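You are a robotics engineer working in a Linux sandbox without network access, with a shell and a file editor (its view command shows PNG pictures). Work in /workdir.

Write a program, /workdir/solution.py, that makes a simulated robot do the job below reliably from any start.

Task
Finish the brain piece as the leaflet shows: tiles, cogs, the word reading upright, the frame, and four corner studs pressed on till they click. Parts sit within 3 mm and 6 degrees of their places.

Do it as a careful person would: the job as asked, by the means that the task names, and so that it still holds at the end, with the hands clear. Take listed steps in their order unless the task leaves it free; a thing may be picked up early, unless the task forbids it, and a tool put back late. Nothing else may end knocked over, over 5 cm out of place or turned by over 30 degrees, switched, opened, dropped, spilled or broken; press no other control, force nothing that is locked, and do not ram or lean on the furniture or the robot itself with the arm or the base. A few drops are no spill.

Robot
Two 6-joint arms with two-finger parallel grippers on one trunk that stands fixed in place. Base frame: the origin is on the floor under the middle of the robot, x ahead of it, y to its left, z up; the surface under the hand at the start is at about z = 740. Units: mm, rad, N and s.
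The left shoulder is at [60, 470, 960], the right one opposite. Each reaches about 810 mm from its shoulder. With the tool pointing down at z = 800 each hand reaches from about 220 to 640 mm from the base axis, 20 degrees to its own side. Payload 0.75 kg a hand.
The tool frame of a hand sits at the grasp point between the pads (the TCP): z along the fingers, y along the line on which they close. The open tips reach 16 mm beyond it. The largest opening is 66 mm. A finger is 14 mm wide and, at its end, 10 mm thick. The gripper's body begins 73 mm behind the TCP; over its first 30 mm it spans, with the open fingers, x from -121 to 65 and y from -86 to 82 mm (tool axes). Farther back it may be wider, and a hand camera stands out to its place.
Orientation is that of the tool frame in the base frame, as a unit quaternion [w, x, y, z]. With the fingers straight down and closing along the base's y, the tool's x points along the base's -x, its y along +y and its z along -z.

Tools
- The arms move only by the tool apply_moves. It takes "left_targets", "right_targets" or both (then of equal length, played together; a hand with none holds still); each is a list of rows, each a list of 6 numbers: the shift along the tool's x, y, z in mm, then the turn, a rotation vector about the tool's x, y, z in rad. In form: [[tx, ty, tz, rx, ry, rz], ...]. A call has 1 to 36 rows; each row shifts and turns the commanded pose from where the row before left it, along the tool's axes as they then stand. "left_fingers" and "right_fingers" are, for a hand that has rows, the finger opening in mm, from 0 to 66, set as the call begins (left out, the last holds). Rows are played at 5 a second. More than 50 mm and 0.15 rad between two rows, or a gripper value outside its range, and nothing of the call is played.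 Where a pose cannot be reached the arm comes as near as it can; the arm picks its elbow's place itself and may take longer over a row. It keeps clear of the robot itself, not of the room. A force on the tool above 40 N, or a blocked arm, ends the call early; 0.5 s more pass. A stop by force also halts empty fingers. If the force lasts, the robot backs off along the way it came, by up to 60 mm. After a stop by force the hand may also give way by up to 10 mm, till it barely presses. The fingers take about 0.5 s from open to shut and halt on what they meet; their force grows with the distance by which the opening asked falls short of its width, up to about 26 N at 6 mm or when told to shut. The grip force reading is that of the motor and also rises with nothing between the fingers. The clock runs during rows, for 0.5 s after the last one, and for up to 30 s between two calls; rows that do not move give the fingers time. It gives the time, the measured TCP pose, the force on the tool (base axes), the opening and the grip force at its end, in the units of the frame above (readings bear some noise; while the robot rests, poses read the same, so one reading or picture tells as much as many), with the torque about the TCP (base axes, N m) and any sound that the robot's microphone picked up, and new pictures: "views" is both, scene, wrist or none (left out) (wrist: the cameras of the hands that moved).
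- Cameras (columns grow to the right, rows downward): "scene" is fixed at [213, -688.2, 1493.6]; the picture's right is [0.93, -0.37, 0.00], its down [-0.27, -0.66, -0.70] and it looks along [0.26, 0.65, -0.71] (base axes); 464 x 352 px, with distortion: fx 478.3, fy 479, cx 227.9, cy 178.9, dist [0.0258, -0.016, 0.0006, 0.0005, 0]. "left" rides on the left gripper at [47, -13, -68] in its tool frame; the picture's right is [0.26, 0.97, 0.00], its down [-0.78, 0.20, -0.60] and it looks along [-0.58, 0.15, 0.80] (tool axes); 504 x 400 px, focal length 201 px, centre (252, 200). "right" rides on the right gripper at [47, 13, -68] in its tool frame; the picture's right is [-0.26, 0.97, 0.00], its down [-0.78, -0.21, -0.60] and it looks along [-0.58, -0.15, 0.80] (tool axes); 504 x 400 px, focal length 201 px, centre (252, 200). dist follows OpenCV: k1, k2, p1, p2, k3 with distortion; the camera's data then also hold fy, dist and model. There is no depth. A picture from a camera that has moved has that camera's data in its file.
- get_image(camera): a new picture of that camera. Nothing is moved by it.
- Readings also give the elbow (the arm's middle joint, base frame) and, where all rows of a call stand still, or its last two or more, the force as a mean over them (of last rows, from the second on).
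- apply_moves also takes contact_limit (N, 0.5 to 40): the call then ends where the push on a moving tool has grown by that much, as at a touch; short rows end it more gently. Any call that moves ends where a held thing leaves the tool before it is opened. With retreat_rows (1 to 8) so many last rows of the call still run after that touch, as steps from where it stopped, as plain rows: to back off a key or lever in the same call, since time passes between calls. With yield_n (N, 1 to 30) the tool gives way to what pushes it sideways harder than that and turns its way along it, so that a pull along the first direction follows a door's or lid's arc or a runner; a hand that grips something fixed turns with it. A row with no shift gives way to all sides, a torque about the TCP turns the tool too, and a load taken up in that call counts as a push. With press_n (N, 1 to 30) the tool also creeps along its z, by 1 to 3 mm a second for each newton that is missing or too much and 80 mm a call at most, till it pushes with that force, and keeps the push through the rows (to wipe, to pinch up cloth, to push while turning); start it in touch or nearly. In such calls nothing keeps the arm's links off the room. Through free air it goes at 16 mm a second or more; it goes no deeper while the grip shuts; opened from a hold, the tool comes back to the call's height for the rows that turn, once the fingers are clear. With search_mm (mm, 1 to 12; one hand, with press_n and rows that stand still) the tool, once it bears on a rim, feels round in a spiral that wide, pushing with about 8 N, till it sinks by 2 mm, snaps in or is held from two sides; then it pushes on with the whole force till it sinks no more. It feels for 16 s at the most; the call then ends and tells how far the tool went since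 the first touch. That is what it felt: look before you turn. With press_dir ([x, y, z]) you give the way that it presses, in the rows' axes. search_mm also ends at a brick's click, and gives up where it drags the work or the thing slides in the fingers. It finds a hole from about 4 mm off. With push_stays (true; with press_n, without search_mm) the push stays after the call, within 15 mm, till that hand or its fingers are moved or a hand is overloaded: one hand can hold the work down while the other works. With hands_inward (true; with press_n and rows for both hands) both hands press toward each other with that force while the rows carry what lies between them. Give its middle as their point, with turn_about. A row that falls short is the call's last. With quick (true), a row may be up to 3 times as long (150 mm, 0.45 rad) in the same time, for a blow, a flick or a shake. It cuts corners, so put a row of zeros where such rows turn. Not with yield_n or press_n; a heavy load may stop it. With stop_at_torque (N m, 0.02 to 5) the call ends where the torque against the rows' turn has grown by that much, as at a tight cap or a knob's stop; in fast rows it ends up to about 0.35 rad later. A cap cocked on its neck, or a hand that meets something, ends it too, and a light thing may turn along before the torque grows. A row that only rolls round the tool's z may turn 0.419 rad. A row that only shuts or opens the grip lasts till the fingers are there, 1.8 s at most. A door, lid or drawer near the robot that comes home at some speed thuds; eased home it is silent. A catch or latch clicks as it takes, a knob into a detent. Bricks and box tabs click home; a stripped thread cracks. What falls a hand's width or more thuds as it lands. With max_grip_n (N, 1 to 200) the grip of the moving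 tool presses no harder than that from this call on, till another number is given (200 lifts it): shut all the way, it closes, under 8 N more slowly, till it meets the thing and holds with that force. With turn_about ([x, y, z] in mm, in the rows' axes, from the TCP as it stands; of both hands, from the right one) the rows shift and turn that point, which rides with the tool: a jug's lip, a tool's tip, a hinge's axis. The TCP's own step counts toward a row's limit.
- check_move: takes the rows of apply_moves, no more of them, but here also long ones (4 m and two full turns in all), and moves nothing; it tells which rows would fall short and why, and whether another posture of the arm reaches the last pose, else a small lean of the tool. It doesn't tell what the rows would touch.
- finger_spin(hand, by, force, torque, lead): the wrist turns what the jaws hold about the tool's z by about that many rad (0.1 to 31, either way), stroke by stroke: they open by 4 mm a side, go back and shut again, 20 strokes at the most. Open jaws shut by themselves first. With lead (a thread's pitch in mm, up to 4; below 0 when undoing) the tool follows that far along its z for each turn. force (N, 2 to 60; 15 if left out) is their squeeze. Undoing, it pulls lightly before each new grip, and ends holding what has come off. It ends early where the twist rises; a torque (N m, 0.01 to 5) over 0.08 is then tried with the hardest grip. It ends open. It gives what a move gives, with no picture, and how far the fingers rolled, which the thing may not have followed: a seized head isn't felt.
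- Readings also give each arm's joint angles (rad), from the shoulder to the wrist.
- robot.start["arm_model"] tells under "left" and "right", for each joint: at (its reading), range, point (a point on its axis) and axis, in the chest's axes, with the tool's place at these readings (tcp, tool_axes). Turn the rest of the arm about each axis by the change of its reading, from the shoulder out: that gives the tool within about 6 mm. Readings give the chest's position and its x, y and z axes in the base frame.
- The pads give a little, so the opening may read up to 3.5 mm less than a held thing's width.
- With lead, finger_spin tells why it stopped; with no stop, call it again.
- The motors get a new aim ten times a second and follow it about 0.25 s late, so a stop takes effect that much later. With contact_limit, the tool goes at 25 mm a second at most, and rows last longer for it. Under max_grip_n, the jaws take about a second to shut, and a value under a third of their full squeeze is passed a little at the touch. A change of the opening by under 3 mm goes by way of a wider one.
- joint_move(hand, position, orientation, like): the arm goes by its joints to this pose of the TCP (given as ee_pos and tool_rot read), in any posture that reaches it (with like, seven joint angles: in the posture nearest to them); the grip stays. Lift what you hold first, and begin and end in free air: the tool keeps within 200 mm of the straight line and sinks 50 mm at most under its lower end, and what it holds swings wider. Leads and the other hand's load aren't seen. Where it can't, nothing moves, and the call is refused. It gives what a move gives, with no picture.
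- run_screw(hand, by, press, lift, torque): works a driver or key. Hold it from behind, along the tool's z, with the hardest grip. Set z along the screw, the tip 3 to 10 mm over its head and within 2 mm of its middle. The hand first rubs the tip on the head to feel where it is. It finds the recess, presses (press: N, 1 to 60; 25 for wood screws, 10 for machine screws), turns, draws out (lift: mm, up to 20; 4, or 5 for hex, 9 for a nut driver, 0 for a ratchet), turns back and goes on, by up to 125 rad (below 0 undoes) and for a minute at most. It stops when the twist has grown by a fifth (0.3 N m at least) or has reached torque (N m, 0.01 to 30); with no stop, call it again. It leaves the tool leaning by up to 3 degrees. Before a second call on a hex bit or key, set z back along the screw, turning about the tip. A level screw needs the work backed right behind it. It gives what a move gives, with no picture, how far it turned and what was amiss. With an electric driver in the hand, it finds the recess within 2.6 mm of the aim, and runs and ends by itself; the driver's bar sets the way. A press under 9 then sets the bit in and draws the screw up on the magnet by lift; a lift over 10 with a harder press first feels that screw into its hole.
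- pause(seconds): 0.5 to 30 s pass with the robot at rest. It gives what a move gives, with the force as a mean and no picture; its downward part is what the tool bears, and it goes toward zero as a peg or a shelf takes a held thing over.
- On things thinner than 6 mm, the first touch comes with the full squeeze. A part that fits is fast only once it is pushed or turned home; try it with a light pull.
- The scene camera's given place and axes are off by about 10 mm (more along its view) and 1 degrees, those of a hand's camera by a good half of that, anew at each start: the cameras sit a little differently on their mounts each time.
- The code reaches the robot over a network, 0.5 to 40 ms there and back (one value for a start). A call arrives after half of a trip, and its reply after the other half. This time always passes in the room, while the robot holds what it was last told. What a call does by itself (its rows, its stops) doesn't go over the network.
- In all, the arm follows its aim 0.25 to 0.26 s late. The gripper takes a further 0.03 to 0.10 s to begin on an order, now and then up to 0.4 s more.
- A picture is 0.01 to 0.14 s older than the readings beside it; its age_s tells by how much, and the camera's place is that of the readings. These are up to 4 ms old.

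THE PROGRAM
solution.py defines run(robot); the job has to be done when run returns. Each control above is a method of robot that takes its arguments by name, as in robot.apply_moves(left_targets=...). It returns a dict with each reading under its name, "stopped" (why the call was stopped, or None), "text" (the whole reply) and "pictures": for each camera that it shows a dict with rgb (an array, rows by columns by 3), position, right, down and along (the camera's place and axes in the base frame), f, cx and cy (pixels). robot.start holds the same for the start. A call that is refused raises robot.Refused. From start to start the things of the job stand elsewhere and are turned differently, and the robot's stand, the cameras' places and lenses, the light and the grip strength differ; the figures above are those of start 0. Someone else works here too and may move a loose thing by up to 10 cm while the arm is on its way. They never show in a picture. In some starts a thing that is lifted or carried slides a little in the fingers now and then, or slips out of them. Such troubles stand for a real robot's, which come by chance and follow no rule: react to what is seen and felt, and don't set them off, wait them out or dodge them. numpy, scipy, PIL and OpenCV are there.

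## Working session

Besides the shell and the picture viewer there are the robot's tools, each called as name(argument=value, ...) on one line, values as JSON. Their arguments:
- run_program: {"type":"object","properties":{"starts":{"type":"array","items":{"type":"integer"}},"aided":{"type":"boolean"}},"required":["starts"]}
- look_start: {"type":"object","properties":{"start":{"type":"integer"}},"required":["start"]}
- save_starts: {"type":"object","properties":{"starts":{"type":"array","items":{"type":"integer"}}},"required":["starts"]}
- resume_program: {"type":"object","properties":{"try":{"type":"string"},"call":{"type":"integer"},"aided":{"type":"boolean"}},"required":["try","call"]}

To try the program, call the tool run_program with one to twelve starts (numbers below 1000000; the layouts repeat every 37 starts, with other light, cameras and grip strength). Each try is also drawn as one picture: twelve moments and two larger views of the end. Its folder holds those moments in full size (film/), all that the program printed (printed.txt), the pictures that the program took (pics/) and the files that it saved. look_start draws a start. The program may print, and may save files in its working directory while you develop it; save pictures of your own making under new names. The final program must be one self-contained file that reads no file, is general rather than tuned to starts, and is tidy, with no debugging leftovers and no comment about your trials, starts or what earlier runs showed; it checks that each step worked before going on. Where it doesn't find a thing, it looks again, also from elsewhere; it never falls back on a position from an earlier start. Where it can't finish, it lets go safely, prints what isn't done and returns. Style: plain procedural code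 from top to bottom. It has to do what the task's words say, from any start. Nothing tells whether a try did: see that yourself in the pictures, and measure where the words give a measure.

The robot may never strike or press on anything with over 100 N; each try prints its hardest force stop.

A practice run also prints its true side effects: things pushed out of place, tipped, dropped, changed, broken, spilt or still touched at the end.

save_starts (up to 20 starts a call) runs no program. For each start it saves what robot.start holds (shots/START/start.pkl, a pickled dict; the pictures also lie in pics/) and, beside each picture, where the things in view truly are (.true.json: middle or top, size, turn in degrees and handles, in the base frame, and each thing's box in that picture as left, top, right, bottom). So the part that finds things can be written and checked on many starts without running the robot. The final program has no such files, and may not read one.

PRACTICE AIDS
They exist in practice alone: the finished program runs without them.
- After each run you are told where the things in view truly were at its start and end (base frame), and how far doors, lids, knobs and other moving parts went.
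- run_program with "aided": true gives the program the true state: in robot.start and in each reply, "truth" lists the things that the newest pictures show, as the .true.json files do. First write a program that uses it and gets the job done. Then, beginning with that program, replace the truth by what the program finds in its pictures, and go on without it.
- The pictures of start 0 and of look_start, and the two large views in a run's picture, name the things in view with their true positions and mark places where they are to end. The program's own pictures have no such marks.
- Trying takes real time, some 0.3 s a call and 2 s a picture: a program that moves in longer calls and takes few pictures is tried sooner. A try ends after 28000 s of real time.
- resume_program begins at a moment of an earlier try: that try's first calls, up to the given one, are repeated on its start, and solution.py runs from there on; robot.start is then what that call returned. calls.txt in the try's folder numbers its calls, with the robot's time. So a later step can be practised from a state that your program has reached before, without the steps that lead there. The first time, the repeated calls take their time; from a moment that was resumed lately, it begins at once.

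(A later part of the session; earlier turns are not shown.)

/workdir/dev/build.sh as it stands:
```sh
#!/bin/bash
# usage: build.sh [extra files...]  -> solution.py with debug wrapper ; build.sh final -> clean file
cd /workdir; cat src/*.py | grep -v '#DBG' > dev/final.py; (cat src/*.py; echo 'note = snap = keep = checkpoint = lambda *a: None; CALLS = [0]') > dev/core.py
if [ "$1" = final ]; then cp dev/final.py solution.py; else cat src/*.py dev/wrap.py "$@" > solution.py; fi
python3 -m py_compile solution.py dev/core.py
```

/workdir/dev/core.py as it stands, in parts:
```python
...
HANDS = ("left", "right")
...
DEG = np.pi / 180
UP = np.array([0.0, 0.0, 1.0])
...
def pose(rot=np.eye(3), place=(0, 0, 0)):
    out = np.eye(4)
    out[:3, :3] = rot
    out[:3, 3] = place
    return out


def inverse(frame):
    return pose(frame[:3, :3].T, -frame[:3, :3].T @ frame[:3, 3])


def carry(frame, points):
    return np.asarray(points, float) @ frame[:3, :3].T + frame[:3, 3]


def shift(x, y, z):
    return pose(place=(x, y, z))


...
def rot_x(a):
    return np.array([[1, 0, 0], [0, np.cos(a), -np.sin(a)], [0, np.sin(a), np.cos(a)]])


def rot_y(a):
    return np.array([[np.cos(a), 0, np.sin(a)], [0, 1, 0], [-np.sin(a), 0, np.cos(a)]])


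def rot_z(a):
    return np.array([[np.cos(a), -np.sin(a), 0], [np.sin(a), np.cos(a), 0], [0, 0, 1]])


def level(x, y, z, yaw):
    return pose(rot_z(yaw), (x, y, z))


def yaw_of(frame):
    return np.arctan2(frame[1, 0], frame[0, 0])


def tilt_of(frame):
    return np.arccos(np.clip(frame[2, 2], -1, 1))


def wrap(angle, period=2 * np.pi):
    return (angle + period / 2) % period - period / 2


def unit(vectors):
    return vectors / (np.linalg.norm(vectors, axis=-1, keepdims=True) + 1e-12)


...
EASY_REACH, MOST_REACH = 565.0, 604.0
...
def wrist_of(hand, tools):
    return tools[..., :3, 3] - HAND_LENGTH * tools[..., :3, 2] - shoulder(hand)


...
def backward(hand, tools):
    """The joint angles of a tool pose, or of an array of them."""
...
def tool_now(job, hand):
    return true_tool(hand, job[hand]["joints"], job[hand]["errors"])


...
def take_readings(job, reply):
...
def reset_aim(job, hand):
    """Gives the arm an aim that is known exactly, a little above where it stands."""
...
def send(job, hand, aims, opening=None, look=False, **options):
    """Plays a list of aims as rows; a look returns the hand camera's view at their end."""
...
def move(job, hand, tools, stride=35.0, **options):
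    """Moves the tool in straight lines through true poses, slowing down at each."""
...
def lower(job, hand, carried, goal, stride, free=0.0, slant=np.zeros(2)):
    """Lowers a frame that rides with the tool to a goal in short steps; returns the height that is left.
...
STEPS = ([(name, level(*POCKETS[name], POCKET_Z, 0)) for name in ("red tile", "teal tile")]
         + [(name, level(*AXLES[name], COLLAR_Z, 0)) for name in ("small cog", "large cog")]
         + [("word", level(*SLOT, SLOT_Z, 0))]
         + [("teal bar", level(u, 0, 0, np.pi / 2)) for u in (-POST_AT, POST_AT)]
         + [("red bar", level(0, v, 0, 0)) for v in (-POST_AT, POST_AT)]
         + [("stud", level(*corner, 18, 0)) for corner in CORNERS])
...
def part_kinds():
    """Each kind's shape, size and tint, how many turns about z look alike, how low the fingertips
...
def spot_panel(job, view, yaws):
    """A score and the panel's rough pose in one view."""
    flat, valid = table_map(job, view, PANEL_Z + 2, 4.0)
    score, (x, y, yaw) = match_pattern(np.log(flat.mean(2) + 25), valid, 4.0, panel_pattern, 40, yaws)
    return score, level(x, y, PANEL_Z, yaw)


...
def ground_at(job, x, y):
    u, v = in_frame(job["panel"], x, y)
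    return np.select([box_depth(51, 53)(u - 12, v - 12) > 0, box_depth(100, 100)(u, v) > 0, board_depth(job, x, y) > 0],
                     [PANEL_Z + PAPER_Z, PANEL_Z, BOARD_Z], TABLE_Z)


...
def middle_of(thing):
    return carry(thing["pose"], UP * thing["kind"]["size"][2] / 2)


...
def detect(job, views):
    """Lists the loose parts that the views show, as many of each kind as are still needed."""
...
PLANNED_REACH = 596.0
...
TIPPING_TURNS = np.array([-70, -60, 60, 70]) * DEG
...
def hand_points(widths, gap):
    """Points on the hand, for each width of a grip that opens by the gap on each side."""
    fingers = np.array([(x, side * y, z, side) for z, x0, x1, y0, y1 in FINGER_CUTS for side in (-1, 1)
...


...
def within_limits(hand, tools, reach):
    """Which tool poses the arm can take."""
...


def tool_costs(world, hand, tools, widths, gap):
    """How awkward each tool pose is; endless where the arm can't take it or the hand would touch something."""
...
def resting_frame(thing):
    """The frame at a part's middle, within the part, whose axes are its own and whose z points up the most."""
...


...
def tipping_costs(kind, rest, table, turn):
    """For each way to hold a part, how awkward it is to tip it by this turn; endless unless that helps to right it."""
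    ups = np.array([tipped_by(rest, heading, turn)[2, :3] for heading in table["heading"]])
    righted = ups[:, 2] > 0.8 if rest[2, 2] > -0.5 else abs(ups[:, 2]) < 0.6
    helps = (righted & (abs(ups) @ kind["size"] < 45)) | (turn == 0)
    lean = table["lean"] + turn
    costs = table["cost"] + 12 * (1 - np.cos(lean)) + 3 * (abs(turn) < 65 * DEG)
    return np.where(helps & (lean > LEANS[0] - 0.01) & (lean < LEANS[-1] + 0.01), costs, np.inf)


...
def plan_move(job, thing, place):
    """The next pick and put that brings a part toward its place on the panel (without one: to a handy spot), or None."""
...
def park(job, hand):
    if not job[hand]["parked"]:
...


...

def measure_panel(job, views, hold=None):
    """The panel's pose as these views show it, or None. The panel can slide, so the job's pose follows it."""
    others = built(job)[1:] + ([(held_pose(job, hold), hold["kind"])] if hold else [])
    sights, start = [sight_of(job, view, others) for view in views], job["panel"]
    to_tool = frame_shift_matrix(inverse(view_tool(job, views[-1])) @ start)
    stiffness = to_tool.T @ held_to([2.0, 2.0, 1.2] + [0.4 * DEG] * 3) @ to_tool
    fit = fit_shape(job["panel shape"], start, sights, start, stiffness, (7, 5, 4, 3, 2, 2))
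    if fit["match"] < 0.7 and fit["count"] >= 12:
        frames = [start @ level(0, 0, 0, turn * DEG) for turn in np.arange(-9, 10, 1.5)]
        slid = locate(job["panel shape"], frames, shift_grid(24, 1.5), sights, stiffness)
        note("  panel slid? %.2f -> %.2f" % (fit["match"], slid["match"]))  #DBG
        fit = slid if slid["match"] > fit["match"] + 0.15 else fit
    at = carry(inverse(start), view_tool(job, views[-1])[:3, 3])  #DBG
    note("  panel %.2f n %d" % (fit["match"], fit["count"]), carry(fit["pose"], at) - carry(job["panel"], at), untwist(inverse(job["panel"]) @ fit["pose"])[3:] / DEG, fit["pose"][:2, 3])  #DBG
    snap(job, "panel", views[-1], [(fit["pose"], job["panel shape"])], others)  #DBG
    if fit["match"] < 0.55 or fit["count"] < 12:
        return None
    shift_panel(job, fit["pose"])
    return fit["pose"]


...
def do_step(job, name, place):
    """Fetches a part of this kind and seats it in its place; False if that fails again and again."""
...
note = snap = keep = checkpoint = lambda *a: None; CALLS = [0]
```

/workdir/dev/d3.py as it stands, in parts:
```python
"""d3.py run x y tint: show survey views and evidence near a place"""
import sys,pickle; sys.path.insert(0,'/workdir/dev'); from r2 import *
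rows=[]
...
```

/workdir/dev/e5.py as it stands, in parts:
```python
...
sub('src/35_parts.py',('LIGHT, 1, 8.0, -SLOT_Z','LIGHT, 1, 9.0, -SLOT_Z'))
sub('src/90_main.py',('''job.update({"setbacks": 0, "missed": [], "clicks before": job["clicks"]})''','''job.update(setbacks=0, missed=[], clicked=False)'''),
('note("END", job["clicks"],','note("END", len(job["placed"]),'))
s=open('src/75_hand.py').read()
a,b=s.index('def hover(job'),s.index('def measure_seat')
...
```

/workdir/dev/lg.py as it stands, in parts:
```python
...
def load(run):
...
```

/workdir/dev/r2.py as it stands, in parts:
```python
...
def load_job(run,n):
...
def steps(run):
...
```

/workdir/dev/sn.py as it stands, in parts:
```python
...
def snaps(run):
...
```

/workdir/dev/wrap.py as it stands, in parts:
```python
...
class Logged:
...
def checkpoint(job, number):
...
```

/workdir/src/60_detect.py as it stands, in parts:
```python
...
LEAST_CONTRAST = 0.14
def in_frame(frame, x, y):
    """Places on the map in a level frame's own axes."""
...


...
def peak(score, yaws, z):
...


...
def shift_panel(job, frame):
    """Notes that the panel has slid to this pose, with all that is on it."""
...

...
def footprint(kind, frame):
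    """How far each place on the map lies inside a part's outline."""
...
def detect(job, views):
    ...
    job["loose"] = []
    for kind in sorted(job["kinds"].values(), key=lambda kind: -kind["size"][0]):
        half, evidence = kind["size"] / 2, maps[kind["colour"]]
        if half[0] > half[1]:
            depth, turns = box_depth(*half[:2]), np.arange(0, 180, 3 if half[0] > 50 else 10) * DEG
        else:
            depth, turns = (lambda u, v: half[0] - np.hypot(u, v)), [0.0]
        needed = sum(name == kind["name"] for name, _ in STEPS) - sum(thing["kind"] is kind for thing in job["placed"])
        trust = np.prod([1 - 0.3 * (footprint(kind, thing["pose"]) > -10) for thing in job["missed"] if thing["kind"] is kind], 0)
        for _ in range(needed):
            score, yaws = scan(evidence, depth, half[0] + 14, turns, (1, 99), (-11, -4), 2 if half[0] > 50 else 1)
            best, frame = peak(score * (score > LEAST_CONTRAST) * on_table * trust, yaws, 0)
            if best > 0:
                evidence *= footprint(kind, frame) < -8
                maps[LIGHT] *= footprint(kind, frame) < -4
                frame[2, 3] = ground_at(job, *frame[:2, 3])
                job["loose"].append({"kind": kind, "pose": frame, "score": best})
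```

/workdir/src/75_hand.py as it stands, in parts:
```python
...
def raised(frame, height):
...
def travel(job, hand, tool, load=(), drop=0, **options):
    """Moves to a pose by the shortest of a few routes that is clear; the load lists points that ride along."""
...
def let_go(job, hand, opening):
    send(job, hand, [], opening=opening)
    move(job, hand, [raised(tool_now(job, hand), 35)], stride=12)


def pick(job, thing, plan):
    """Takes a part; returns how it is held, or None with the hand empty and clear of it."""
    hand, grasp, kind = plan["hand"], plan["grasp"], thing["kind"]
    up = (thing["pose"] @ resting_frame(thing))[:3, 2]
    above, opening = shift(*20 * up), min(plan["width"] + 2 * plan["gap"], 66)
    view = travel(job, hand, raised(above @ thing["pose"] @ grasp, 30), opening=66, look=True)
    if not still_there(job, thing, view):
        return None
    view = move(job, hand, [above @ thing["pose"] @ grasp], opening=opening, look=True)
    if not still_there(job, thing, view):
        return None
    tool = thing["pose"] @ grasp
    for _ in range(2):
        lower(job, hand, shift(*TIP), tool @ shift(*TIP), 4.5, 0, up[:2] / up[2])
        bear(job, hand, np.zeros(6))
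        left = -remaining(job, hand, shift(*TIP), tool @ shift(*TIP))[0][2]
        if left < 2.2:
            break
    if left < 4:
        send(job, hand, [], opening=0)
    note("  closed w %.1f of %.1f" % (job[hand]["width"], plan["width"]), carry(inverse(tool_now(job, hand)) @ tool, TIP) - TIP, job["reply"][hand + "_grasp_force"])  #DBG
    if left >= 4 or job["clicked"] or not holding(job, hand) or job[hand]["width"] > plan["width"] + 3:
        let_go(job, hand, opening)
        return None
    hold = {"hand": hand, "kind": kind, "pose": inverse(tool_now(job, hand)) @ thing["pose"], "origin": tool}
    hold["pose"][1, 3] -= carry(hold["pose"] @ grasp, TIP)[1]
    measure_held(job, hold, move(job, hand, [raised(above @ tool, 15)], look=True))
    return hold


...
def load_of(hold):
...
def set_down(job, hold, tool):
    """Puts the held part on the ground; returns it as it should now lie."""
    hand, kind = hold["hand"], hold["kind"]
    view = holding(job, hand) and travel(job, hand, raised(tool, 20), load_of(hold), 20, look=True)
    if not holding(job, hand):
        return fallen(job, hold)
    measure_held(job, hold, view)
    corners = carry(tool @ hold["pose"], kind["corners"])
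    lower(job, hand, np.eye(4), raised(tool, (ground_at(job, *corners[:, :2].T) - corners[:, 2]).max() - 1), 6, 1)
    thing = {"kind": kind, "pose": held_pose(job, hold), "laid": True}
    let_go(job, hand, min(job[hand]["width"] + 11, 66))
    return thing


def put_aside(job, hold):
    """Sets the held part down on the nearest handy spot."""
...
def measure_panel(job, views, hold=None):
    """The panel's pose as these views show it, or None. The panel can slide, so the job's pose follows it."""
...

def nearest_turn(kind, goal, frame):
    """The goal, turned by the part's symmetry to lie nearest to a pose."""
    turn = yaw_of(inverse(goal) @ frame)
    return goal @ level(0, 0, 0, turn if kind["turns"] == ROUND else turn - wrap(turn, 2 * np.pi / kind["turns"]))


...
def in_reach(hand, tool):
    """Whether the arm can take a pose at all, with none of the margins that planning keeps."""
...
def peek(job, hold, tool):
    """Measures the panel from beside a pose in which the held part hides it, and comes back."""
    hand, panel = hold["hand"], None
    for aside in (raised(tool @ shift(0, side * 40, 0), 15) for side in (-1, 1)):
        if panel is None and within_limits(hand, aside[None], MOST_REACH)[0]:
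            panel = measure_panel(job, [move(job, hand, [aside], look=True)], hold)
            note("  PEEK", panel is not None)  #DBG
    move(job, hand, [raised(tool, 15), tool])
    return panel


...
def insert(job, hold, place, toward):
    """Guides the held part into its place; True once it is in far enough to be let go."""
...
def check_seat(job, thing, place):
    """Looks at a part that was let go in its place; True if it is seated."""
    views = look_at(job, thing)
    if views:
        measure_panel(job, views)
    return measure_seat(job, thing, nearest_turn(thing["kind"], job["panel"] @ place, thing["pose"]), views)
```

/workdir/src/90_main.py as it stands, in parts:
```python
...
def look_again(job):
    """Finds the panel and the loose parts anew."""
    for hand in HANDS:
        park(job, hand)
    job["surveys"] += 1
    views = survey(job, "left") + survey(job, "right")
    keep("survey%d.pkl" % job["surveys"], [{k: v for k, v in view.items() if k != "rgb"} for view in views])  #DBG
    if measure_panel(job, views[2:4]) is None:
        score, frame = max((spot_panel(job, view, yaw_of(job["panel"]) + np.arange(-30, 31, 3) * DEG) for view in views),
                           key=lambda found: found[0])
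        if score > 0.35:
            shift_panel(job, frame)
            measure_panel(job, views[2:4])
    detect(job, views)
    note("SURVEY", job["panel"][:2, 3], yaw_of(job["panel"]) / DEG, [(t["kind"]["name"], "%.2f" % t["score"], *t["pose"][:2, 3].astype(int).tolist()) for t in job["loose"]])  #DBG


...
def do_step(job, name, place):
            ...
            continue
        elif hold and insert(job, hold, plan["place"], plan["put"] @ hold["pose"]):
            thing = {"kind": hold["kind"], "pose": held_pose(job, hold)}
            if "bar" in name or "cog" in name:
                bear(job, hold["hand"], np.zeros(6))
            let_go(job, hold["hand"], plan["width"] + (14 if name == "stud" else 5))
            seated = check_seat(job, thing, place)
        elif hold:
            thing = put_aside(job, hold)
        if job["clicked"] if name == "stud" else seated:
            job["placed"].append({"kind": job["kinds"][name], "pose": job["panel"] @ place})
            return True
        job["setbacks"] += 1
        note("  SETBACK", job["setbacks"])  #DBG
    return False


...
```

```bash
cd /workdir; sed -n '1,200p' runs/020_start34/notes.txt | grep -v "    lower" | cut -c1-200 | head -60
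```

```text
1|3|3 ASTRAY left [-11.41  38.47   5.39  15.93  -0.46 -15.58]
3|7|6 ASTRAY right [  3.98  39.23   6.45 -11.16  -1.33  12.89]
20|56|82 ASTRAY right [ 0.96 28.17 -7.96  1.82  8.37  0.46]
24|74|126 KEYS left 8
25|80|132 ASTRAY right [  2.97  -6.61  10.71  -1.37 -10.95  -0.76]
26|83|135 ASTRAY right [ 0.58 -2.62 -2.41 -1.5   3.33 -0.95]
27|86|137 ASTRAY right [-0.52 -6.85  3.19  4.7  -2.45 -2.01]
28|90|140 ASTRAY right [ 4.35 20.09  1.1   2.58  0.15  2.4 ]
28|90|148 KEYS right 8
28|90|191 SURVEY True [450.41 -48.15] -89.46906255001156 [('teal bar', '0.94', 466, 302), ('teal bar', '0.90', 514, 396), ('red bar', '0.88', 556, -282), ('red bar', '0.78', 618, -294), ('word', '0.66
28|90|191 STEP 0 red tile
29|104|198   travel right 0 [ 432.39 -156.49  837.15]
31|110|205   inspect red tile True 0.90 [ 443.04 -208.09  755.2 ] tilt 0 yaw 21 False
31|110|206   plan right final True gap 5 rough False tip 0 lean 0 0 reach 468 532 [426.75 -85.27 778.1 ]
31|110|207   travel right 0 [ 446.31 -206.86  821.9 ]
32|113|210   hover 0.95 n 90 [ 0.19  0.03 -0.38] [ 0.3  -0.32  0.38]
33|115|212   hover 0.88 n 90 [ 0.34  0.08 -0.37] [ 0.13 -0.5  -0.3 ]
42|122|218   closed w 16.2 of 17.0 [ 1.37 -0.84  1.59] 27.3
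43|124|221   held 0.91 n 56 w 16.2 [ 0.12 -0.89 -0.13] [-0.46 -0.17 -0.92]
43|124|222   travel right 0 [426.64 -83.8  812.25]
44|129|227   held 0.95 n 56 w 16.2 [ 0.22 -0.11  0.03] [ 0.04  0.02 -0.19]
44|129|229   panel slid? 0.27 -> 0.28
44|129|229   panel 0.27 n 177 [ 2.14  0.73 -1.75] [0.3  0.17 0.06] [452.79 -47.23]
45|132|235   panel slid? 0.21 -> 0.27
45|132|235   panel 0.21 n 213 [ 1.27 -0.17  0.37] [ 0.77  0.07 -0.06] [452.66 -48.21]
45|132|235   PEEK False
46|135|240   panel slid? 0.27 -> 0.34
46|135|240   panel 0.27 n 234 [ 2.08  0.56 -1.25] [-0.17  0.24 -0.  ] [452.29 -47.3 ]
46|135|240   PEEK False
47|138|243   travel right 0 [ 426.39 -189.49  791.55]
48|143|248   held 0.95 n 56 w 16.2 [-0.02 -0.07 -0.1 ] [-0.06  0.01  0.04]
53|149|254   SETBACK 1
53|149|255   travel right 0 [ 414.08 -142.31  847.2 ]
55|154|262   inspect red tile True 0.85 [ 429.92 -200.19  754.85] tilt 90 yaw -60 False
55|154|274   plan right final False gap 2.5 rough False tip 0 lean 0 0 reach 458 444 [ 425.03 -217.75  769.7 ]
55|154|274   travel right 0 [ 428.14 -197.17  820.05]
56|164|281   hover 0.82 n 90 [-0.05  0.67 -1.33] [-0.3  -0.21 -1.26]
57|166|282   hover 0.78 n 90 [ 0.02 -0.26  0.72] [ 0.26 -0.06 -0.11]
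68|174|294   STALLED
70|176|296   closed w 15.9 of 17.0 [1.44 1.22 2.94] 27.1
71|178|298 ASTRAY right [ 0.75  2.5  12.05  2.78 -1.89  0.41]
71|178|298   held 0.82 n 56 w 15.9 [-0.11  0.12  0.2 ] [-0.13 -0.24 -1.67]
72|178|299   travel right 0 [ 425.03 -217.75  789.7 ]
73|186|306   held 0.80 n 56 w 15.9 [0.24 0.02 0.03] [ 0.04  0.12 -0.11]
81|193|313   travel right 0 [ 406.01 -169.31  838.13]
83|200|320   inspect red tile True 0.86 [ 419.14 -214.01  755.19] tilt 90 yaw 61 False
83|200|322   plan right final False gap 5 rough False tip 0 lean 40 30 reach 404 544 [ 427.1  -207.17  768.83]
83|200|322   travel right 0 [ 412.39 -210.23  818.85]
84|206|327   hover 0.84 n 90 [0.9  0.02 0.36] [ 0.24  0.18 -0.32]
85|207|329   hover 0.86 n 90 [ 0.23 -0.17 -0.38] [0.11 0.13 0.24]
93|214|336   closed w 16.0 of 17.0 [ 0.33  0.65 -0.69] 26.9
94|216|339   held 0.65 n 44 w 16.0 [-0.1  -1.84  0.26] [-1.08 -0.28 -0.29]
94|216|339   travel right 0 [ 427.1  -207.17  788.83]
95|222|345   held 0.94 n 44 w 16.0 [ 0.12  0.77 -0.14] [0.24 0.02 0.05]
102|229|351   travel right 0 [ 402.08 -168.81  839.47]
104|235|358   inspect red tile True 0.89 [ 424.46 -211.41  755.39] tilt 0 yaw -29 False
104|235|358   plan right final True gap 5 rough False tip 0 lean 0 0 reach 450 532 [426.75 -85.27 778.1 ]
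104|235|358   travel right 0 [ 426.16 -208.35  822.09]
105|238|361   hover 0.92 n 90 [ 0.09  0.1  -0.41] [ 0.37  0.38 -0.66]
106|239|363   hover 0.94 n 90 [ 0.22  0.19 -0.12] [0.53 0.06 0.1 ]
```

```bash
cd /workdir; cp -r src dev/src_v4; cat > dev/t40.py <<'EOF'
import sys; sys.path.insert(0,'/workdir/dev'); from sub import sub
sub('src/60_detect.py',
("""        trust = np.prod([1 - 0.3 * (footprint(kind, thing["pose"]) > -10) for thing in job["missed"] if thing["kind"] is kind], 0)
""","""        trust = np.prod([1 - 0.3 * (np.hypot(*in_frame(thing["pose"], x, y)) < 20)
                         for thing in job["missed"] if thing["kind"] is kind], axis=0)
"""),
("""            best, frame = peak(score * (score > LEAST_CONTRAST) * on_table * trust, yaws, 0)
""","""            summits = (score > LEAST_CONTRAST) & (score == cv2.dilate(score, np.ones((11, 11))))
            best, frame = peak(score * summits * on_table * trust, yaws, 0)
"""))
sub('src/75_hand.py',
("""def nearest_turn(kind, goal, frame):""",'''def find_panel(job, views, hold=None):
    """Measures the panel, and searches the views for it if it has been moved; None if they don't show it."""
    before, panel = job["panel"], measure_panel(job, views, hold)
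    if panel is None:
        yaws = yaw_of(before) + np.arange(-45, 46, 3) * DEG
        score, frame = max((spot_panel(job, view, yaws) for view in views), key=lambda found: found[0])
        note("  spotted panel %.2f" % score, frame[:2, 3], yaw_of(frame) / DEG)  #DBG
        shift_panel(job, frame)
        panel = measure_panel(job, views, hold) if score > 0.3 else None
        shift_panel(job, before if panel is None else panel)
    return panel


def nearest_turn(kind, goal, frame):'''),
('''    """Measures the panel from beside a pose in which the held part hides it, and comes back."""
    hand, panel = hold["hand"], None
    for aside in (raised(tool @ shift(0, side * 40, 0), 15) for side in (-1, 1)):
        if panel is None and within_limits(hand, aside[None], MOST_REACH)[0]:
            panel = measure_panel(job, [move(job, hand, [aside], look=True)], hold)
            note("  PEEK", panel is not None)  #DBG
    move(job, hand, [raised(tool, 15), tool])
    return panel
''','''    """Looks for the panel from beside and above a pose that doesn't show it, and comes back to that pose over it."""
    hand, over_panel, panel = hold["hand"], inverse(job["panel"]) @ tool, None
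    others = [raised(tool @ shift(0, side * 40, 0), 15) for side in (-1, 1)]
    others += [raised(shift(*back * unit(wrist_of(hand, tool) * [1, 1, 0])) @ tool, 110) for back in (-50, 0)]
    for other in others:
        if panel is None and within_limits(hand, other[None], MOST_REACH)[0]:
            panel = find_panel(job, [move(job, hand, [other], look=True)], hold)
            note("  PEEK", panel is not None)  #DBG
    if panel is None or not in_reach(hand, job["panel"] @ over_panel):
        return None
    travel(job, hand, job["panel"] @ over_panel, load_of(hold), 20)
    return panel
'''),
("""    if views:
        measure_panel(job, views)
""","""    if views:
        find_panel(job, views)
"""),
("""    hold = {"hand": hand, "kind": kind, "pose": inverse(tool_now(job, hand)) @ thing["pose"], "origin": tool}
""","""    hold = {"hand": hand, "kind": kind, "pose": inverse(tool_now(job, hand)) @ thing["pose"], "origin": tool,
            "panel": job["panel"]}
"""),
("""    send(job, hand, [], opening=opening)
    move(job, hand, [raised(tool_now(job, hand), 35)], stride=12)
""","""    \"\"\"Opens the fingers and draws them up along their pads.\"\"\"
    send(job, hand, [], opening=opening)
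    tool = tool_now(job, hand)
    move(job, hand, [shift(*35 * unit(UP - tool[2, 1] * tool[:3, 1])) @ tool], stride=12)
"""),
("""    corners = carry(tool @ hold["pose"], kind["corners"])
    lower(""","""    corners = np.vstack([carry(tool @ hold["pose"], kind["corners"]), lowest_of_hand(tool, job[hand]["width"])])
    lower("""))
sub('src/90_main.py',
("""    if measure_panel(job, views[2:4]) is None:
        score, frame = max((spot_panel(job, view, yaw_of(job["panel"]) + np.arange(-30, 31, 3) * DEG) for view in views),
                           key=lambda found: found[0])
        if score > 0.35:
            shift_panel(job, frame)
            measure_panel(job, views[2:4])
""","""    for pair in (views[2:4], views[9:11], views[5:7], views[12:14]):
        if find_panel(job, pair) is not None:
            break
"""),
("""            thing = put_aside(job, hold)
""","""            thing = put_aside(job, hold)
            if hold["panel"] is None:
                thing, job["loose"] = None, []
"""))
EOF
python3 dev/t40.py; grep -n "tipped_by\|tipping_costs\|TIPPING" src/*.py; python3 - <<'EOF'
import pickle
b=pickle.load(open('/workdir/dev/body.pkl','rb')); print(type(b), getattr(b,'shape',None), list(b)[:5] if isinstance(b,dict) else '')
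EOF
cat src/30_shapes.py | sed -n '60,125p'
```

```text
src/70_plan.py:6:TIPPING_TURNS = np.array([-70, -60, 60, 70]) * DEG
src/70_plan.py:185:def tipped_by(rest, heading, turn):
src/70_plan.py:190:def tipping_costs(kind, rest, table, turn):
src/70_plan.py:192:    ups = np.array([tipped_by(rest, heading, turn)[2, :3] for heading in table["heading"]])
src/70_plan.py:208:    costs = np.min([tipping_costs(kind, rest, table, turn) for turn in TIPPING_TURNS], axis=0)
src/70_plan.py:219:        costs = picks[hand][0] + tipping_costs(kind, rest, table, turn)
src/70_plan.py:221:            tipped = tipped_by(rest, table["heading"][choice], turn)
src/70_plan.py:261:            plan = plan_set_down(job, world, thing, rest, table, picks, TIPPING_TURNS)
<class 'list'> None 
def body_edges(corners, tint, spacing=2.0):
    """Samples of all edges of a convex body."""
    hull, samples = ConvexHull(corners), []
    for index, (triangle, neighbours) in enumerate(zip(hull.simplices, hull.neighbors)):
        for apex, neighbour in enumerate(neighbours):
            face, other = hull.equations[index, :3], hull.equations[neighbour, :3]
            if neighbour > index and face @ other < 0.9999:
                start, end = corners[np.delete(triangle, apex)]
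                if np.cross(end - start, corners[triangle[apex]] - start) @ face < 0:
                    start, end = end, start
                samples += edge(start, end, face, other, tint, spacing)
    return samples


def shape(samples, bodies):
    out = {name: np.array(column) for name, column in zip(EDGE_FIELDS, zip(*samples))}
    out["solids"] = [solid(corners) for corners in bodies]
    out["corners"] = np.vstack(bodies)
    return out


def panel_shape():
    plate = box_corners((-100, -100, -8.6), (100, 100, 0))
    paper = box_corners((-39.3, -40.8, 0), (62.85, 64.8, PAPER_Z))
    samples = [sample[:5] + (False,) for sample in body_edges(plate, DARK, 5)]
    samples += outline(rectangle((11.77, 12.0), 51.08, 52.77, PAPER_Z), LIGHT, 3)
    samples += outline(rectangle(SLOT, 30.8, 8.85, 0), DARK, 4)
    bodies = [plate, paper]
    for centre in POCKETS.values():
        samples += outline(rectangle(centre, 9.3, 9.3, PAPER_Z), DARK, 3)
    for centre in AXLES.values():
        samples += outline(ring(centre, 6.9, COLLAR_Z, 18), GOLD)
        bodies.append(turned(centre, [(3, 0), (3, 17)], 8))
    for centre in CORNERS:
        post = turned(centre, [(3.9, 0), (3.9, POST_Z)], 20)
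        samples += [sample for sample in body_edges(post, ANY) if sample[0][2] > 2]
        bodies.append(turned(centre, [(3.8, 0), (3.8, POST_Z)], 10))
    return shape(samples, bodies)


def finger_corners(width, side):
    """A finger's tapering end and its root, in the tool frame."""
    end = [[8.55, 0, 16.5], [-1.6, 0, 16], [-27, 6.4, -60], [22, 6.4, -60], [24, 35.5, -60], [-27, 35.5, -60]]
    root = box_corners((-27, 10, -70), (24, 60, -21))
    return [(np.array(corners) + [0, width / 2, 0]) * [1, side, 1] for corners in (end, root)]


def finger_solids(width):
    return [solid(corners) for side in (-1, 1) for corners in finger_corners(width, side)]


def finger_shape(width):
    """The outline of both fingers as their camera sees it."""
    line = np.array([[14.75, 14.47, -15], [8.55, 0.15, 16.5], [-1.58, -0.1, 15.97], [-20.24, 4.74, -40]])
    samples = []
    for side in (-1, 1):
        corners = ((line + [0, width / 2, 0]) * [1, side, 1])[::side]
        face = unit(np.array([0.6, 0, -0.8]))
        for start, end in zip(corners, corners[1:]):
            samples += edge(start, end, face, face, DARK, np.linalg.norm(end - start) / 12)
    return dict(shape(samples, [box_corners((0, 0, 0), (1, 1, 1))]), solids=[])
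```

```bash
cd /workdir; cat > dev/t41.py <<'EOF'
import sys; sys.path.insert(0,'/workdir/dev'); from sub import sub
sub('src/70_plan.py',
("""TIPPING_TURNS = np.array([-70, -60, 60, 70]) * DEG
""",""),
('''def tipped_by(rest, heading, turn):
    """The pose of a part that was taken from this heading, once the hand has leaned on by a turn."""
    return pose(rot_y(-turn) @ rot_z(-heading)) @ inverse(rest)
''','''def tipping_turns(kind):
    """Turns that take a part past its balance. The hand rolls a bar; with other parts it leans on."""
    return np.array([-63, -49, 49, 63] if "bar" in kind["name"] else [-70, -60, 60, 70]) * DEG


def tipped_by(kind, rest, heading, turn):
    """The pose of a part that was taken from this heading, once the hand has made such a turn."""
    return pose((rot_x(turn) if "bar" in kind["name"] else rot_y(-turn)) @ rot_z(-heading)) @ inverse(rest)
'''),
("""    ups = np.array([tipped_by(rest, heading, turn)[2, :3] for heading in table["heading"]])
    righted = ups[:, 2] > 0.8 if""","""    ups = np.array([tipped_by(kind, rest, heading, turn)[2, :3] for heading in table["heading"]])
    righted = ups[:, 2] > 0.7 if"""),
("""    lean = table["lean"] + turn
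""","""    lean = table["lean"] + turn * ("bar" not in kind["name"])
"""),
("for turn in TIPPING_TURNS], axis=0)","for turn in tipping_turns(kind)], axis=0)"),
("picks, TIPPING_TURNS)","picks, tipping_turns(thing[\"kind\"]))"),
("""            tipped = tipped_by(rest, table["heading"][choice], turn)
            tools = spots @ raised(tipped, -carry(tipped, kind["corners"])[:, 2].min()) @ table["tools"][0, choice]
            order = np.argsort(awkward + 1e3 * ~within_limits(hand, tools, PLANNED_REACH))[:400]
            totals = costs[choice] + awkward[order] + tool_costs(world, hand, tools[order], table["width"][choice], 5)
""","""            tipped, width = tipped_by(kind, rest, table["heading"][choice], turn), table["width"][choice]
            tool, lowest = tipped @ table["tools"][0, choice], carry(tipped, kind["corners"])[:, 2].min()
            fall = max(lowest + 0.4 - carry(tool, hand_points(width, 5))[:, 2].min(), 0)
            tools = spots @ raised(tool, fall - lowest)
            order = np.argsort(awkward + 1e3 * ~within_limits(hand, tools, PLANNED_REACH))[:400]
            totals = costs[choice] + 2 * fall + awkward[order] + tool_costs(world, hand, tools[order], width, 5)
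"""))
sub('src/75_hand.py',
("""lowest_of_hand(tool, job[hand]["width"])""","""carry(tool, hand_points(job[hand]["width"], 5))"""),
("def measure_panel(job, views, hold=None):","def measure_panel(job, views, hold=None, fewest=12):"),
("""    if fit["match"] < 0.55 or fit["count"] < 12:""","""    if fit["match"] < 0.55 or fit["count"] < fewest:"""),
("measure_panel(job, views, hold) if score > 0.3","measure_panel(job, views, hold, 80) if score > 0.3"))
EOF
python3 dev/t41.py; dev/build.sh; cat > dev/t42.py <<'EOF'
import sys,time; sys.path.insert(0,'/workdir/dev'); from r2 import *
import core
core.note=lambda *a: print(*a)
np.set_printoptions(suppress=True,linewidth=200,precision=2)
run='020_start34'
for s in snaps(run):
    if s['tag']=='panel' and s['call']<140:
        job=load_job(run,0); job['panel']=s['panel']
        t=time.time(); print('call',s['call']); p=find_panel(job,[s['view']]); print(None if p is None else (p[:2,3],yaw_of(p)/DEG),'%.1f'%(time.time()-t))
run='020_start42'
job=load_job(run,8)
for n in (2,3,4):
    V=pickle.load(open(f'/workdir/runs/{run}/survey{n}.pkl','rb'))
    for v in V: v.setdefault('correction',np.eye(4)); v['rgb']=v['raw']*job[v['hand']]['balance']
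    job['missed']=[{'kind':job['kinds']['red bar'],'pose':level(562,-294,746,1.57)}]
    detect(job,V); print([(t["kind"]["name"], "%.2f" % t["score"], *t["pose"][:2, 3].astype(int).tolist()) for t in job["loose"]])
EOF
python3 dev/t42.py
```

```text
call 44
  panel slid? 0.25 -> 0.28
  panel 0.25 n 189 [ 2.27 -0.08 -1.63] [ 0.27  0.31 -0.1 ] [452.99 -47.97]
  spotted panel 0.44 [424. -84.] -89.46906255001156
  panel 0.86 n 170 [-2.32  1.13  0.48] [-0.17 -0.11  0.2 ] [421.52 -82.98]
(array([421.52, -82.98]), np.float64(-89.26472017520675)) 3.2
call 45
  panel slid? 0.21 -> 0.28
  panel 0.21 n 219 [ 1.51 -0.2   0.24] [ 0.66  0.08 -0.11] [452.79 -48.22]
  spotted panel 0.46 [420. -84.] -89.46906255001156
  panel 0.83 n 166 [1.76 0.88 0.37] [-0.24  0.01  0.19] [421.47 -83.26]
(array([421.47, -83.26]), np.float64(-89.28042936829246)) 3.6
call 46
  panel slid? 0.25 -> 0.31
  panel 0.25 n 255 [ 1.54  0.85 -1.13] [-0.1   0.06 -0.  ] [451.83 -47.23]
  spotted panel 0.47 [424. -84.] -89.46906255001156
  panel 0.91 n 202 [-2.09  0.95  0.04] [-0.11 -0.08  0.14] [421.78 -83.06]
(array([421.78, -83.06]), np.float64(-89.33128996144204)) 3.8
call 117
  panel slid? 0.21 -> 0.28
  panel 0.21 n 181 [ 1.45  0.33 -0.94] [0.1  0.14 0.28] [451.76 -47.57]
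  spotted panel 0.43 [424. -84.] -89.46906255001156
  panel 0.85 n 167 [-2.21  1.17  0.13] [-0.2  -0.12  0.16] [421.61 -82.94]
(array([421.61, -82.94]), np.float64(-89.31150275901032)) 3.2
call 118
  panel slid? 0.21 -> 0.26
  panel 0.21 n 202 [ 0.84  0.68 -2.  ] [ 0.35  0.23 -0.04] [451.67 -47.19]
  spotted panel 0.47 [420. -84.] -89.46906255001156
  panel 0.84 n 181 [1.74 1.13 0.2 ] [-0.24 -0.03  0.18] [421.45 -83.05]
(array([421.45, -83.05]), np.float64(-89.2847900264781)) 3.4
call 119
  panel slid? 0.19 -> 0.31
  panel 0.19 n 249 [ 0.9  -0.46 -0.3 ] [-0.06  0.07  0.27] [451.06 -48.23]
  spotted panel 0.49 [424. -84.] -89.46906255001156
  panel 0.87 n 198 [-2.06  1.07  0.52] [-0.15 -0.03  0.12] [421.75 -82.89]
(array([421.75, -82.89]), np.float64(-89.35300132485436)) 3.3
[('red bar', '0.82', 550, -350), ('stud', '0.93', 458, -250), ('stud', '0.92', 434, 156), ('stud', '0.89', 432, -182), ('stud', '0.88', 328, -260)]
[('red bar', '0.80', 550, -348), ('stud', '0.93', 432, -182), ('stud', '0.92', 434, 156), ('stud', '0.91', 458, -248), ('stud', '0.89', 326, -260)]
[('red bar', '0.81', 550, -348), ('stud', '0.93', 434, 156), ('stud', '0.92', 458, -248), ('stud', '0.90', 432, -182), ('stud', '0.89', 328, -260)]
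```

```bash
cd /workdir; cat > dev/t43.py <<'EOF'
import sys,time; sys.path.insert(0,'/workdir/dev'); from r2 import *
import core
msgs=[]
core.note=lambda *a: msgs.append(a[0])
np.set_printoptions(suppress=True,linewidth=200,precision=1)
rng=np.random.default_rng(0)
for run in ('020_start46','020_start29'):
  st=steps(run); done=set(); S=list(snaps(run))
  for i,s in enumerate(S):
    n=[k for c,k in st if c<s['call']][-1]
    if s['tag'] in('panel','check') and (n,s['tag']) not in done and n%2==0:
        done.add((n,s['tag']))
        job=load_job(run,n); shift_panel(job,s['panel']); true=job['panel']
        a=rng.uniform(0,6.28); shift_panel(job,shift(60*np.cos(a),60*np.sin(a),0)@true@level(0,0,0,rng.uniform(-.3,.3)))
        views=[s['view']] if s['tag']=='panel' else [s['view'],S[i+1]['view']]
        msgs.clear(); p=find_panel(job,views); print(run,n,s['tag'],None if p is None else (p[:2,3]-true[:2,3],round(wrap(yaw_of(p)-yaw_of(true))/DEG,1)),msgs[-3:])
EOF
python3 dev/t43.py; cat > dev/t44.py <<'EOF'
import sys; sys.path.insert(0,'dev'); from p1 import *
rng=np.random.default_rng(1)
for S in range(0,37,4):
    job=mk(S); n=8
    for name,g in STEPS[:n]:
        th=[t for t in job['loose'] if t['kind']['name']==name][0]; job['loose']=[t for t in job['loose'] if t is not th]; th['pose']=job['panel']@g; job['placed'].append(th)
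    name,g=STEPS[n]; th=[t for t in job['loose'] if t['kind']['name']==name][0]; roll=rng.choice([90,270,180]); m=middle_of(th)
    th['pose']=level(*m[:2],746+(9 if roll==180 else 12),yaw_of(th['pose']))@pose(rot_x(roll*DEG))@shift(0,0,-9); s=''; t0=time.time()
    for _ in range(6):
        pl=plan_move(job,th,g)
        if not pl: s+='FAIL'; break
        th['pose']=pl['put']@inverse(pl['grasp'])
        s+=' %s tilt %.0f low %.1f j%s'%(pl['hand'][0],tilt_of(th['pose'])/DEG,carry(th['pose'],th['kind']['corners'])[:,2].min(),np.round(backward(pl['hand'],pl['put'])/DEG)[3:])
        if pl['final']: break
        r=resting_frame(th); f=th['pose']@r; th['pose']=level(*f[:2,3],ground_at(job,*f[:2,3])+(abs(r[:3,:3]).T@th['kind']['size'])[2]/2,yaw_of(f))@inverse(r); s+='>(%d,%d)'%tuple(f[:2,3])
    print(S,roll,s,'%.0fs'%(time.time()-t0),flush=True)
EOF
python3 dev/t44.py
```

```text
020_start46 0 panel (array([0.4, 0.2]), np.float64(-0.1)) ['  panel 0.05 n 197', '  spotted panel 0.51', '  panel 0.85 n 291']
020_start46 0 check (array([ 0., -0.]), np.float64(0.1)) ['  panel 0.10 n 854', '  spotted panel 0.75', '  panel 0.85 n 811']
020_start46 2 panel (array([0.6, 0.5]), np.float64(0.3)) ['  spotted panel 0.52', '  panel slid? 0.69 -> 0.80', '  panel 0.69 n 194']
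020_start46 2 check (array([0., 0.]), np.float64(-0.0)) ['  panel 0.15 n 464', '  spotted panel 0.68', '  panel 0.89 n 747']
020_start46 4 panel (array([-0. ,  0.6]), np.float64(-1.5)) ['  spotted panel 0.39', '  panel slid? 0.62 -> 0.75', '  panel 0.62 n 115']
020_start46 4 check (array([0. , 0.1]), np.float64(-0.1)) ['  panel 0.20 n 763', '  spotted panel 0.61', '  panel 0.91 n 654']
020_start46 6 panel None ['  spotted panel 0.46', '  panel slid? 0.35 -> 0.36', '  panel 0.35 n 119']
020_start46 6 check (array([-0.,  0.]), np.float64(0.1)) ['  spotted panel 0.61', '  panel slid? 0.39 -> 0.81', '  panel 0.81 n 757']
020_start46 8 panel None ['  spotted panel 0.38', '  panel slid? 0.13 -> 0.24', '  panel 0.13 n 183']
020_start46 8 check (array([-0. ,  0.4]), np.float64(-0.4)) ['  spotted panel 0.47', '  panel slid? 0.66 -> 0.69', '  panel 0.66 n 316']
020_start46 10 panel None ['  spotted panel 0.33', '  panel slid? 0.60 -> 0.97', '  panel 0.97 n 67']
020_start46 10 check (array([-0. , -0.3]), np.float64(0.3)) ['  panel 0.27 n 134', '  spotted panel 0.52', '  panel 0.75 n 200']
020_start46 12 panel (array([0.6, 0.4]), np.float64(0.3)) ['  panel 0.33 n 39', '  spotted panel 0.36', '  panel 0.89 n 87']
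020_start46 12 check (array([-0. , -0.1]), np.float64(0.2)) ['  panel 0.11 n 317', '  spotted panel 0.54', '  panel 0.77 n 209']
020_start29 0 panel (array([0.2, 0.5]), np.float64(0.2)) ['  panel 0.17 n 147', '  spotted panel 0.46', '  panel 0.81 n 175']
020_start29 0 check (array([-0.,  0.]), np.float64(-0.0)) ['  panel 0.31 n 589', '  spotted panel 0.71', '  panel 0.89 n 618']
020_start29 2 panel (array([-0. ,  0.1]), np.float64(0.0)) ['  panel 0.05 n 187', '  spotted panel 0.47', '  panel 0.79 n 179']
020_start29 2 check (array([-0.,  0.]), np.float64(-0.0)) ['  panel 0.14 n 524', '  spotted panel 0.68', '  panel 0.88 n 668']
020_start29 4 panel (array([ 0.9, -0.5]), np.float64(0.2)) ['  panel 0.15 n 128', '  spotted panel 0.48', '  panel 0.81 n 344']
020_start29 4 check (array([-0., -0.]), np.float64(0.0)) ['  panel 0.06 n 567', '  spotted panel 0.54', '  panel 0.81 n 479']
020_start29 6 panel (array([ 0.3, -0. ]), np.float64(-0.0)) ['  panel 0.48 n 140', '  spotted panel 0.56', '  panel 0.91 n 204']
020_start29 6 check (array([-0. ,  0.1]), np.float64(-0.1)) ['  panel 0.23 n 601', '  spotted panel 0.51', '  panel 0.83 n 731']
020_start29 8 panel None ['  panel slid? 0.25 -> 0.34', '  panel 0.25 n 76', '  spotted panel 0.30']
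020_start29 8 check (array([-0., -0.]), np.float64(-0.1)) ['  panel 0.17 n 551', '  spotted panel 0.53', '  panel 0.90 n 530']
020_start29 10 panel (array([-0.3, -0.2]), np.float64(-0.1)) ['  panel 0.33 n 80', '  spotted panel 0.41', '  panel 0.89 n 117']
020_start29 10 check (array([-0.1, -0.1]), np.float64(0.0)) ['  panel 0.17 n 328', '  spotted panel 0.51', '  panel 0.82 n 416']
020_start29 12 panel None ['  spotted panel 0.32', '  panel slid? 0.15 -> 0.44', '  panel 0.44 n 79']
020_start29 12 check (array([ 0.1, -0.2]), np.float64(-0.0)) ['  panel 0.12 n 250', '  spotted panel 0.48', '  panel 0.86 n 312']
0 270  r tilt 41 low 746.2 j[ 15.  97. -75.]>(374,-264) r tilt 0 low 756.0 j[  9.  69. -59.] 2s
4 270  r tilt 41 low 746.8 j[-21. 105.  74.]>(445,-264) r tilt 0 low 756.0 j[ 29.  57. -68.] 2s
8 180  r tilt 180 low 746.0 j[  4.  86. -14.]>(410,-216) r tilt 117 low 768.2 j[ 40. 104. -54.]>(410,-240) r tilt 41 low 746.2 j[ 31.  87. -60.]>(410,-239) r tilt 0 low 756.0 j[ 10.  64. -40.] 53s
12 180  r tilt 117 low 768.2 j[-41. 104.  53.]>(446,-288) r tilt 41 low 746.2 j[-17. 106.  71.]>(446,-288) r tilt 0 low 756.0 j[  8.  66. -52.] 26s
16 90  r tilt 41 low 746.2 j[ 23.  98. -65.]>(470,-336) r tilt 0 low 756.0 j[ 0. 60. 50.] 2s
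20 90  r tilt 41 low 746.2 j[ 12. 108. -76.]>(434,-288) r tilt 0 low 756.0 j[  8.  66. -52.] 2s
24 180  r tilt 117 low 780.8 j[-41. 110.  68.]>(434,-264) r tilt 41 low 746.2 j[-15. 108.  73.]>(434,-264) r tilt 0 low 756.0 j[-9. 66. 58.] 28s
28 180  r tilt 117 low 776.6 j[-45. 105.  39.]>(434,-264) r tilt 41 low 746.2 j[-14. 106.  74.]>(422,-264) r tilt 0 low 756.0 j[ 41.  54. -75.] 24s
32 90  r tilt 41 low 746.2 j[-23. 101.  65.]>(482,-360) r tilt 0 low 756.0 j[  9.  69. -59.] 2s
36 90  r tilt 41 low 746.2 j[ 12. 108. -76.]>(434,-288) r tilt 0 low 756.0 j[  8.  66. -52.] 2s
```

```bash
cd /workdir; cat > dev/resume_tpl.py <<'EOF'

def run(robot):
    robot = Logged(robot)
    job = pickle.load(open('/workdir/runs/RUN/jobSTEPNO.pkl', 'rb'))
    kinds = part_kinds()
    job.update(robot=robot, kinds=kinds)
    for t in job['placed'] + job['loose']: t['kind'] = kinds[t['kind']['name']]
    take_readings(job, robot.start)
    for hand in HANDS:
        job[hand]['parked'] = False; reset_aim(job, hand)
    job['loose'] = []
    for name, place in STEPS[STEPNO:LAST]:
        note("STEP", len(job["placed"]), name); checkpoint(job, len(job["placed"]))
        if not do_step(job, name, place): break
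    for hand in HANDS: park(job, hand)
    note("END", len(job["placed"]))
EOF
sed 's/RUN/020_start33/; s/STEPNO/8/g; s/LAST/9/' dev/resume_tpl.py > dev/resume.py; dev/build.sh dev/resume.py; sed -n '447,453p' runs/020_start33/calls.txt | cut -c1-150
```

```text
447 859.2 s apply_moves
448 859.9 s apply_moves
449 860.7 s apply_moves
450 861.4 s apply_moves
451 862.1 s apply_moves
452 862.9 s apply_moves
453 864.0 s apply_moves
```

```bash
cd /workdir; sed -n '1,6p;425,446p' runs/020_start33/calls.txt | cut -c1-150; grep -n "^44[0-9]|" runs/020_start33/notes.txt | cut -c1-120
```

```text
1 3.0 s apply_moves
2 3.8 s joint_move
3 7.0 s apply_moves
4 7.8 s joint_move
5 9.9 s apply_moves
6 12.9 s apply_moves
425 800.8 s apply_moves
426 801.6 s apply_moves
427 802.3 s apply_moves
428 803.1 s apply_moves
429 803.8 s apply_moves
430 804.6 s apply_moves
431 805.3 s apply_moves
432 806.4 s apply_moves
433 808.0 s apply_moves
434 812.1 s apply_moves
435 812.9 s apply_moves
436 813.6 s apply_moves
437 814.4 s apply_moves
438 815.1 s apply_moves
439 815.9 s apply_moves
440 816.6 s apply_moves
441 818.2 s apply_moves
442 820.1 s apply_moves
443 824.3 s apply_moves
444 826.3 s apply_moves
445 856.7 s apply_moves
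446 858.4 s apply_moves
497:440|817|1047     lower 0.4 push 1.1 [-0.47  0.42] -0.24 [ 0.18  2.6   0.27  0.05 -0.19  0.04] tilt 0.3
498:442|820|1051   travel right 0 [ 484.08 -279.45  922.7 ]
499:444|826|1059   inspect red bar True 0.73 [ 446.1  -313.58  756.67] tilt 90 yaw 30 False
500:444|826|1103   plan right final False gap 2.5 rough False tip 0 lean 5 5 reach 358 347 [ 397.69 -332.96  773.44]
501:444|826|1103   travel right 0 [ 409.87 -334.69  822.12]
502:445|857|1119   hover 0.74 n 162 [ 0.55  1.2  -1.54] [ 0.23 -0.03 -0.04]
503:446|858|1121   hover 0.80 n 151 [-0.12 -0.06  1.64] [-0.07  0.01 -0.11]
504:446|858|1121     lower 18.8 push -0.1 [-0.3   0.72] 0.24 [ 0.    2.15  2.03  0.09 -0.33  0.06] tilt 0.1
505:447|859|1122     lower 14.7 push 0.6 [-1.6 -0.3] -0.13 [ 0.27  2.4   1.63  0.09 -0.4   0.06] tilt 0.2
506:448|860|1122     lower 11.3 push 0.1 [-1.47 -0.38] -0.28 [-0.05  2.23  0.67  0.07 -0.35  0.05] tilt 0.2
507:449|861|1123     lower 5.3 push 0.3 [ 1.4  -0.48] -0.04 [-0.11  2.33 -0.4  -0.03 -0.36 -0.03] tilt 0.7
```

resume_program(try="020_start33", call=381, aided=true)

```text
start 33: the program crashed; ended at 650 s after 2 calls; force stops 0; side effects: none; picture: runs/021_start33/film.png
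truly, at the start (base frame, mm): mounted brain panel middle [402.0, 0.0, 764.0], turned -90.0 degrees; teal flower tile middle [470.0, 173.0, 754.0], turned -92.0 degrees; red flower tile middle [531.0, 111.0, 754.0], turned 100.0 degrees; large cog middle [482.0, 422.0, 744.0], turned -163.0 degrees; small cog middle [361.0, -224.0, 750.0], turned 68.0 degrees; word block middle [580.0, -184.0, 753.0], turned 97.0 degrees; teal frame bar middle [545.0, 280.0, 755.0], turned -169.0 degrees; red frame bar middle [507.0, -245.0, 755.0], turned -90.0 degrees; teal frame bar middle [422.0, 350.0, 755.0], turned 0.0 degrees; red frame bar middle [610.0, -315.0, 754.0], turned -130.0 degrees; corner stud middle [267.0, 205.0, 748.0], turned -129.0 degrees; corner stud middle [541.0, -92.0, 754.0], turned -31.0 degrees; corner stud middle [332.0, -305.0, 754.0], turned 172.0 degrees; corner stud middle [440.0, -250.0, 754.0], turned -70.0 degrees; gray project board middle [442.0, 0.0, 743.0], turned -90.0 degrees
truly, at the end (base frame, mm): mounted brain panel middle [405.0, 0.0, 764.0], turned -90.0 degrees; teal flower tile middle [448.0, -37.0, 761.0], turned -179.0 degrees; red flower tile middle [381.0, -40.0, 761.0], turned 90.0 degrees; large cog middle [358.0, 47.0, 765.0], turned -133.0 degrees; word block middle [347.0, -21.0, 758.0], turned -90.0 degrees; teal frame bar middle [414.0, 77.0, 778.0], turned -6.0 degrees; red frame bar middle [323.0, 12.0, 792.0], turned -93.0 degrees; teal frame bar middle [425.0, -76.0, 767.0], turned -174.0 degrees; red frame bar middle [610.0, -335.0, 754.0], turned -126.0 degrees; corner stud middle [267.0, 205.0, 748.0], turned -129.0 degrees; corner stud middle [332.0, -305.0, 754.0], turned 172.0 degrees; corner stud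 middle [440.0, -250.0, 754.0], turned -70.0 degrees; gray project board middle [442.0, 0.0, 743.0], turned -90.0 degrees; brain piece leaflet middle [719.0, 13.0, 873.0], turned -90.0 degrees
^^^^^^^^^^^^^^^^^^^^^^^^^
  File "solution.py", line 1591, in park
    travel(job, hand, mirrored(hand, *REST))
    ~~~~~~^^^^^^^^^^^^^^^^^^^^^^^^^^^^^^^^^^
  File "solution.py", line 1569, in travel
    park(job, HANDS[1 - HANDS.index(hand)])
    ~~~~^^^^^^^^^^^^^^^^^^^^^^^^^^^^^^^^^^^
  File "solution.py", line 1591, in park
    travel(job, hand, mirrored(hand, *REST))
    ~~~~~~^^^^^^^^^^^^^^^^^^^^^^^^^^^^^^^^^^
  File "solution.py", line 1569, in travel
    park(job, HANDS[1 - HANDS.index(hand)])
    ~~~~^^^^^^^^^^^^^^^^^^^^^^^^^^^^^^^^^^^
  File "solution.py", line 1591, in park
    travel(job, hand, mirrored(hand, *REST))
    ~~~~~~^^^^^^^^^^^^^^^^^^^^^^^^^^^^^^^^^^
  File "solution.py", line 1569, in travel
    park(job, HANDS[1 - HANDS.index(hand)])
    ~~~~^^^^^^^^^^^^^^^^^^^^^^^^^^^^^^^^^^^
  File "solution.py", line 1591, in park
    travel(job, hand, mirrored(hand, *REST))
    ~~~~~~^^^^^^^^^^^^^^^^^^^^^^^^^^^^^^^^^^
  File "solution.py", line 1569, in travel
    park(job, HANDS[1 - HANDS.index(hand)])
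    ~~~~^^^^^^^^^^^^^^^^^^^^^^^^^^^^^^^^^^^
  File "solution.py", line 1591, in park
    travel(job, hand, mirrored(hand, *REST))
    ~~~~~~^^^^^^^^^^^^^^^^^^^^^^^^^^^^^^^^^^
  File "solution.py", line 1569, in travel
    park(job, HANDS[1 - HANDS.index(hand)])
    ~~~~^^^^^^^^^^^^^^^^^^^^^^^^^^^^^^^^^^^
  File "solution.py", line 1591, in park
    travel(job, hand, mirrored(hand, *REST))
    ~~~~~~^^^^^^^^^^^^^^^^^^^^^^^^^^^^^^^^^^
  File "solution.py", line 1569, in travel
    park(job, HANDS[1 - HANDS.index(hand)])
    ~~~~^^^^^^^^^^^^^^^^^^^^^^^^^^^^^^^^^^^
  File "solution.py", line 1591, in park
    travel(job, hand, mirrored(hand, *REST))
    ~~~~~~^^^^^^^^^^^^^^^^^^^^^^^^^^^^^^^^^^
  File "solution.py", line 1569, in travel
    park(job, HANDS[1 - HANDS.index(hand)])
    ~~~~^^^^^^^^^^^^^^^^^^^^^^^^^^^^^^^^^^^
  File "solution.py", line 1591, in park
    travel(job, hand, mirrored(hand, *REST))
    ~~~~~~^^^^^^^^^^^^^^^^^^^^^^^^^^^^^^^^^^
  File "solution.py", line 1569, in travel
    park(job, HANDS[1 - HANDS.index(hand)])
    ~~~~^^^^^^^^^^^^^^^^^^^^^^^^^^^^^^^^^^^
  File "solution.py", line 1591, in park
    travel(job, hand, mirrored(hand, *REST))
                      ~~~~~~~~^^^^^^^^^^^^^
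  File "solution.py", line 970, in mirrored
    return pose(tool_rot(heading * SIDE[hand] * DEG, lean * DEG), (x, y * SIDE[hand], z))
                ~~~~~~~~^^^^^^^^^^^^^^^^^^^^^^^^^^^^^^^^^^^^^^^^
RecursionError: maximum recursion depth exceeded
```

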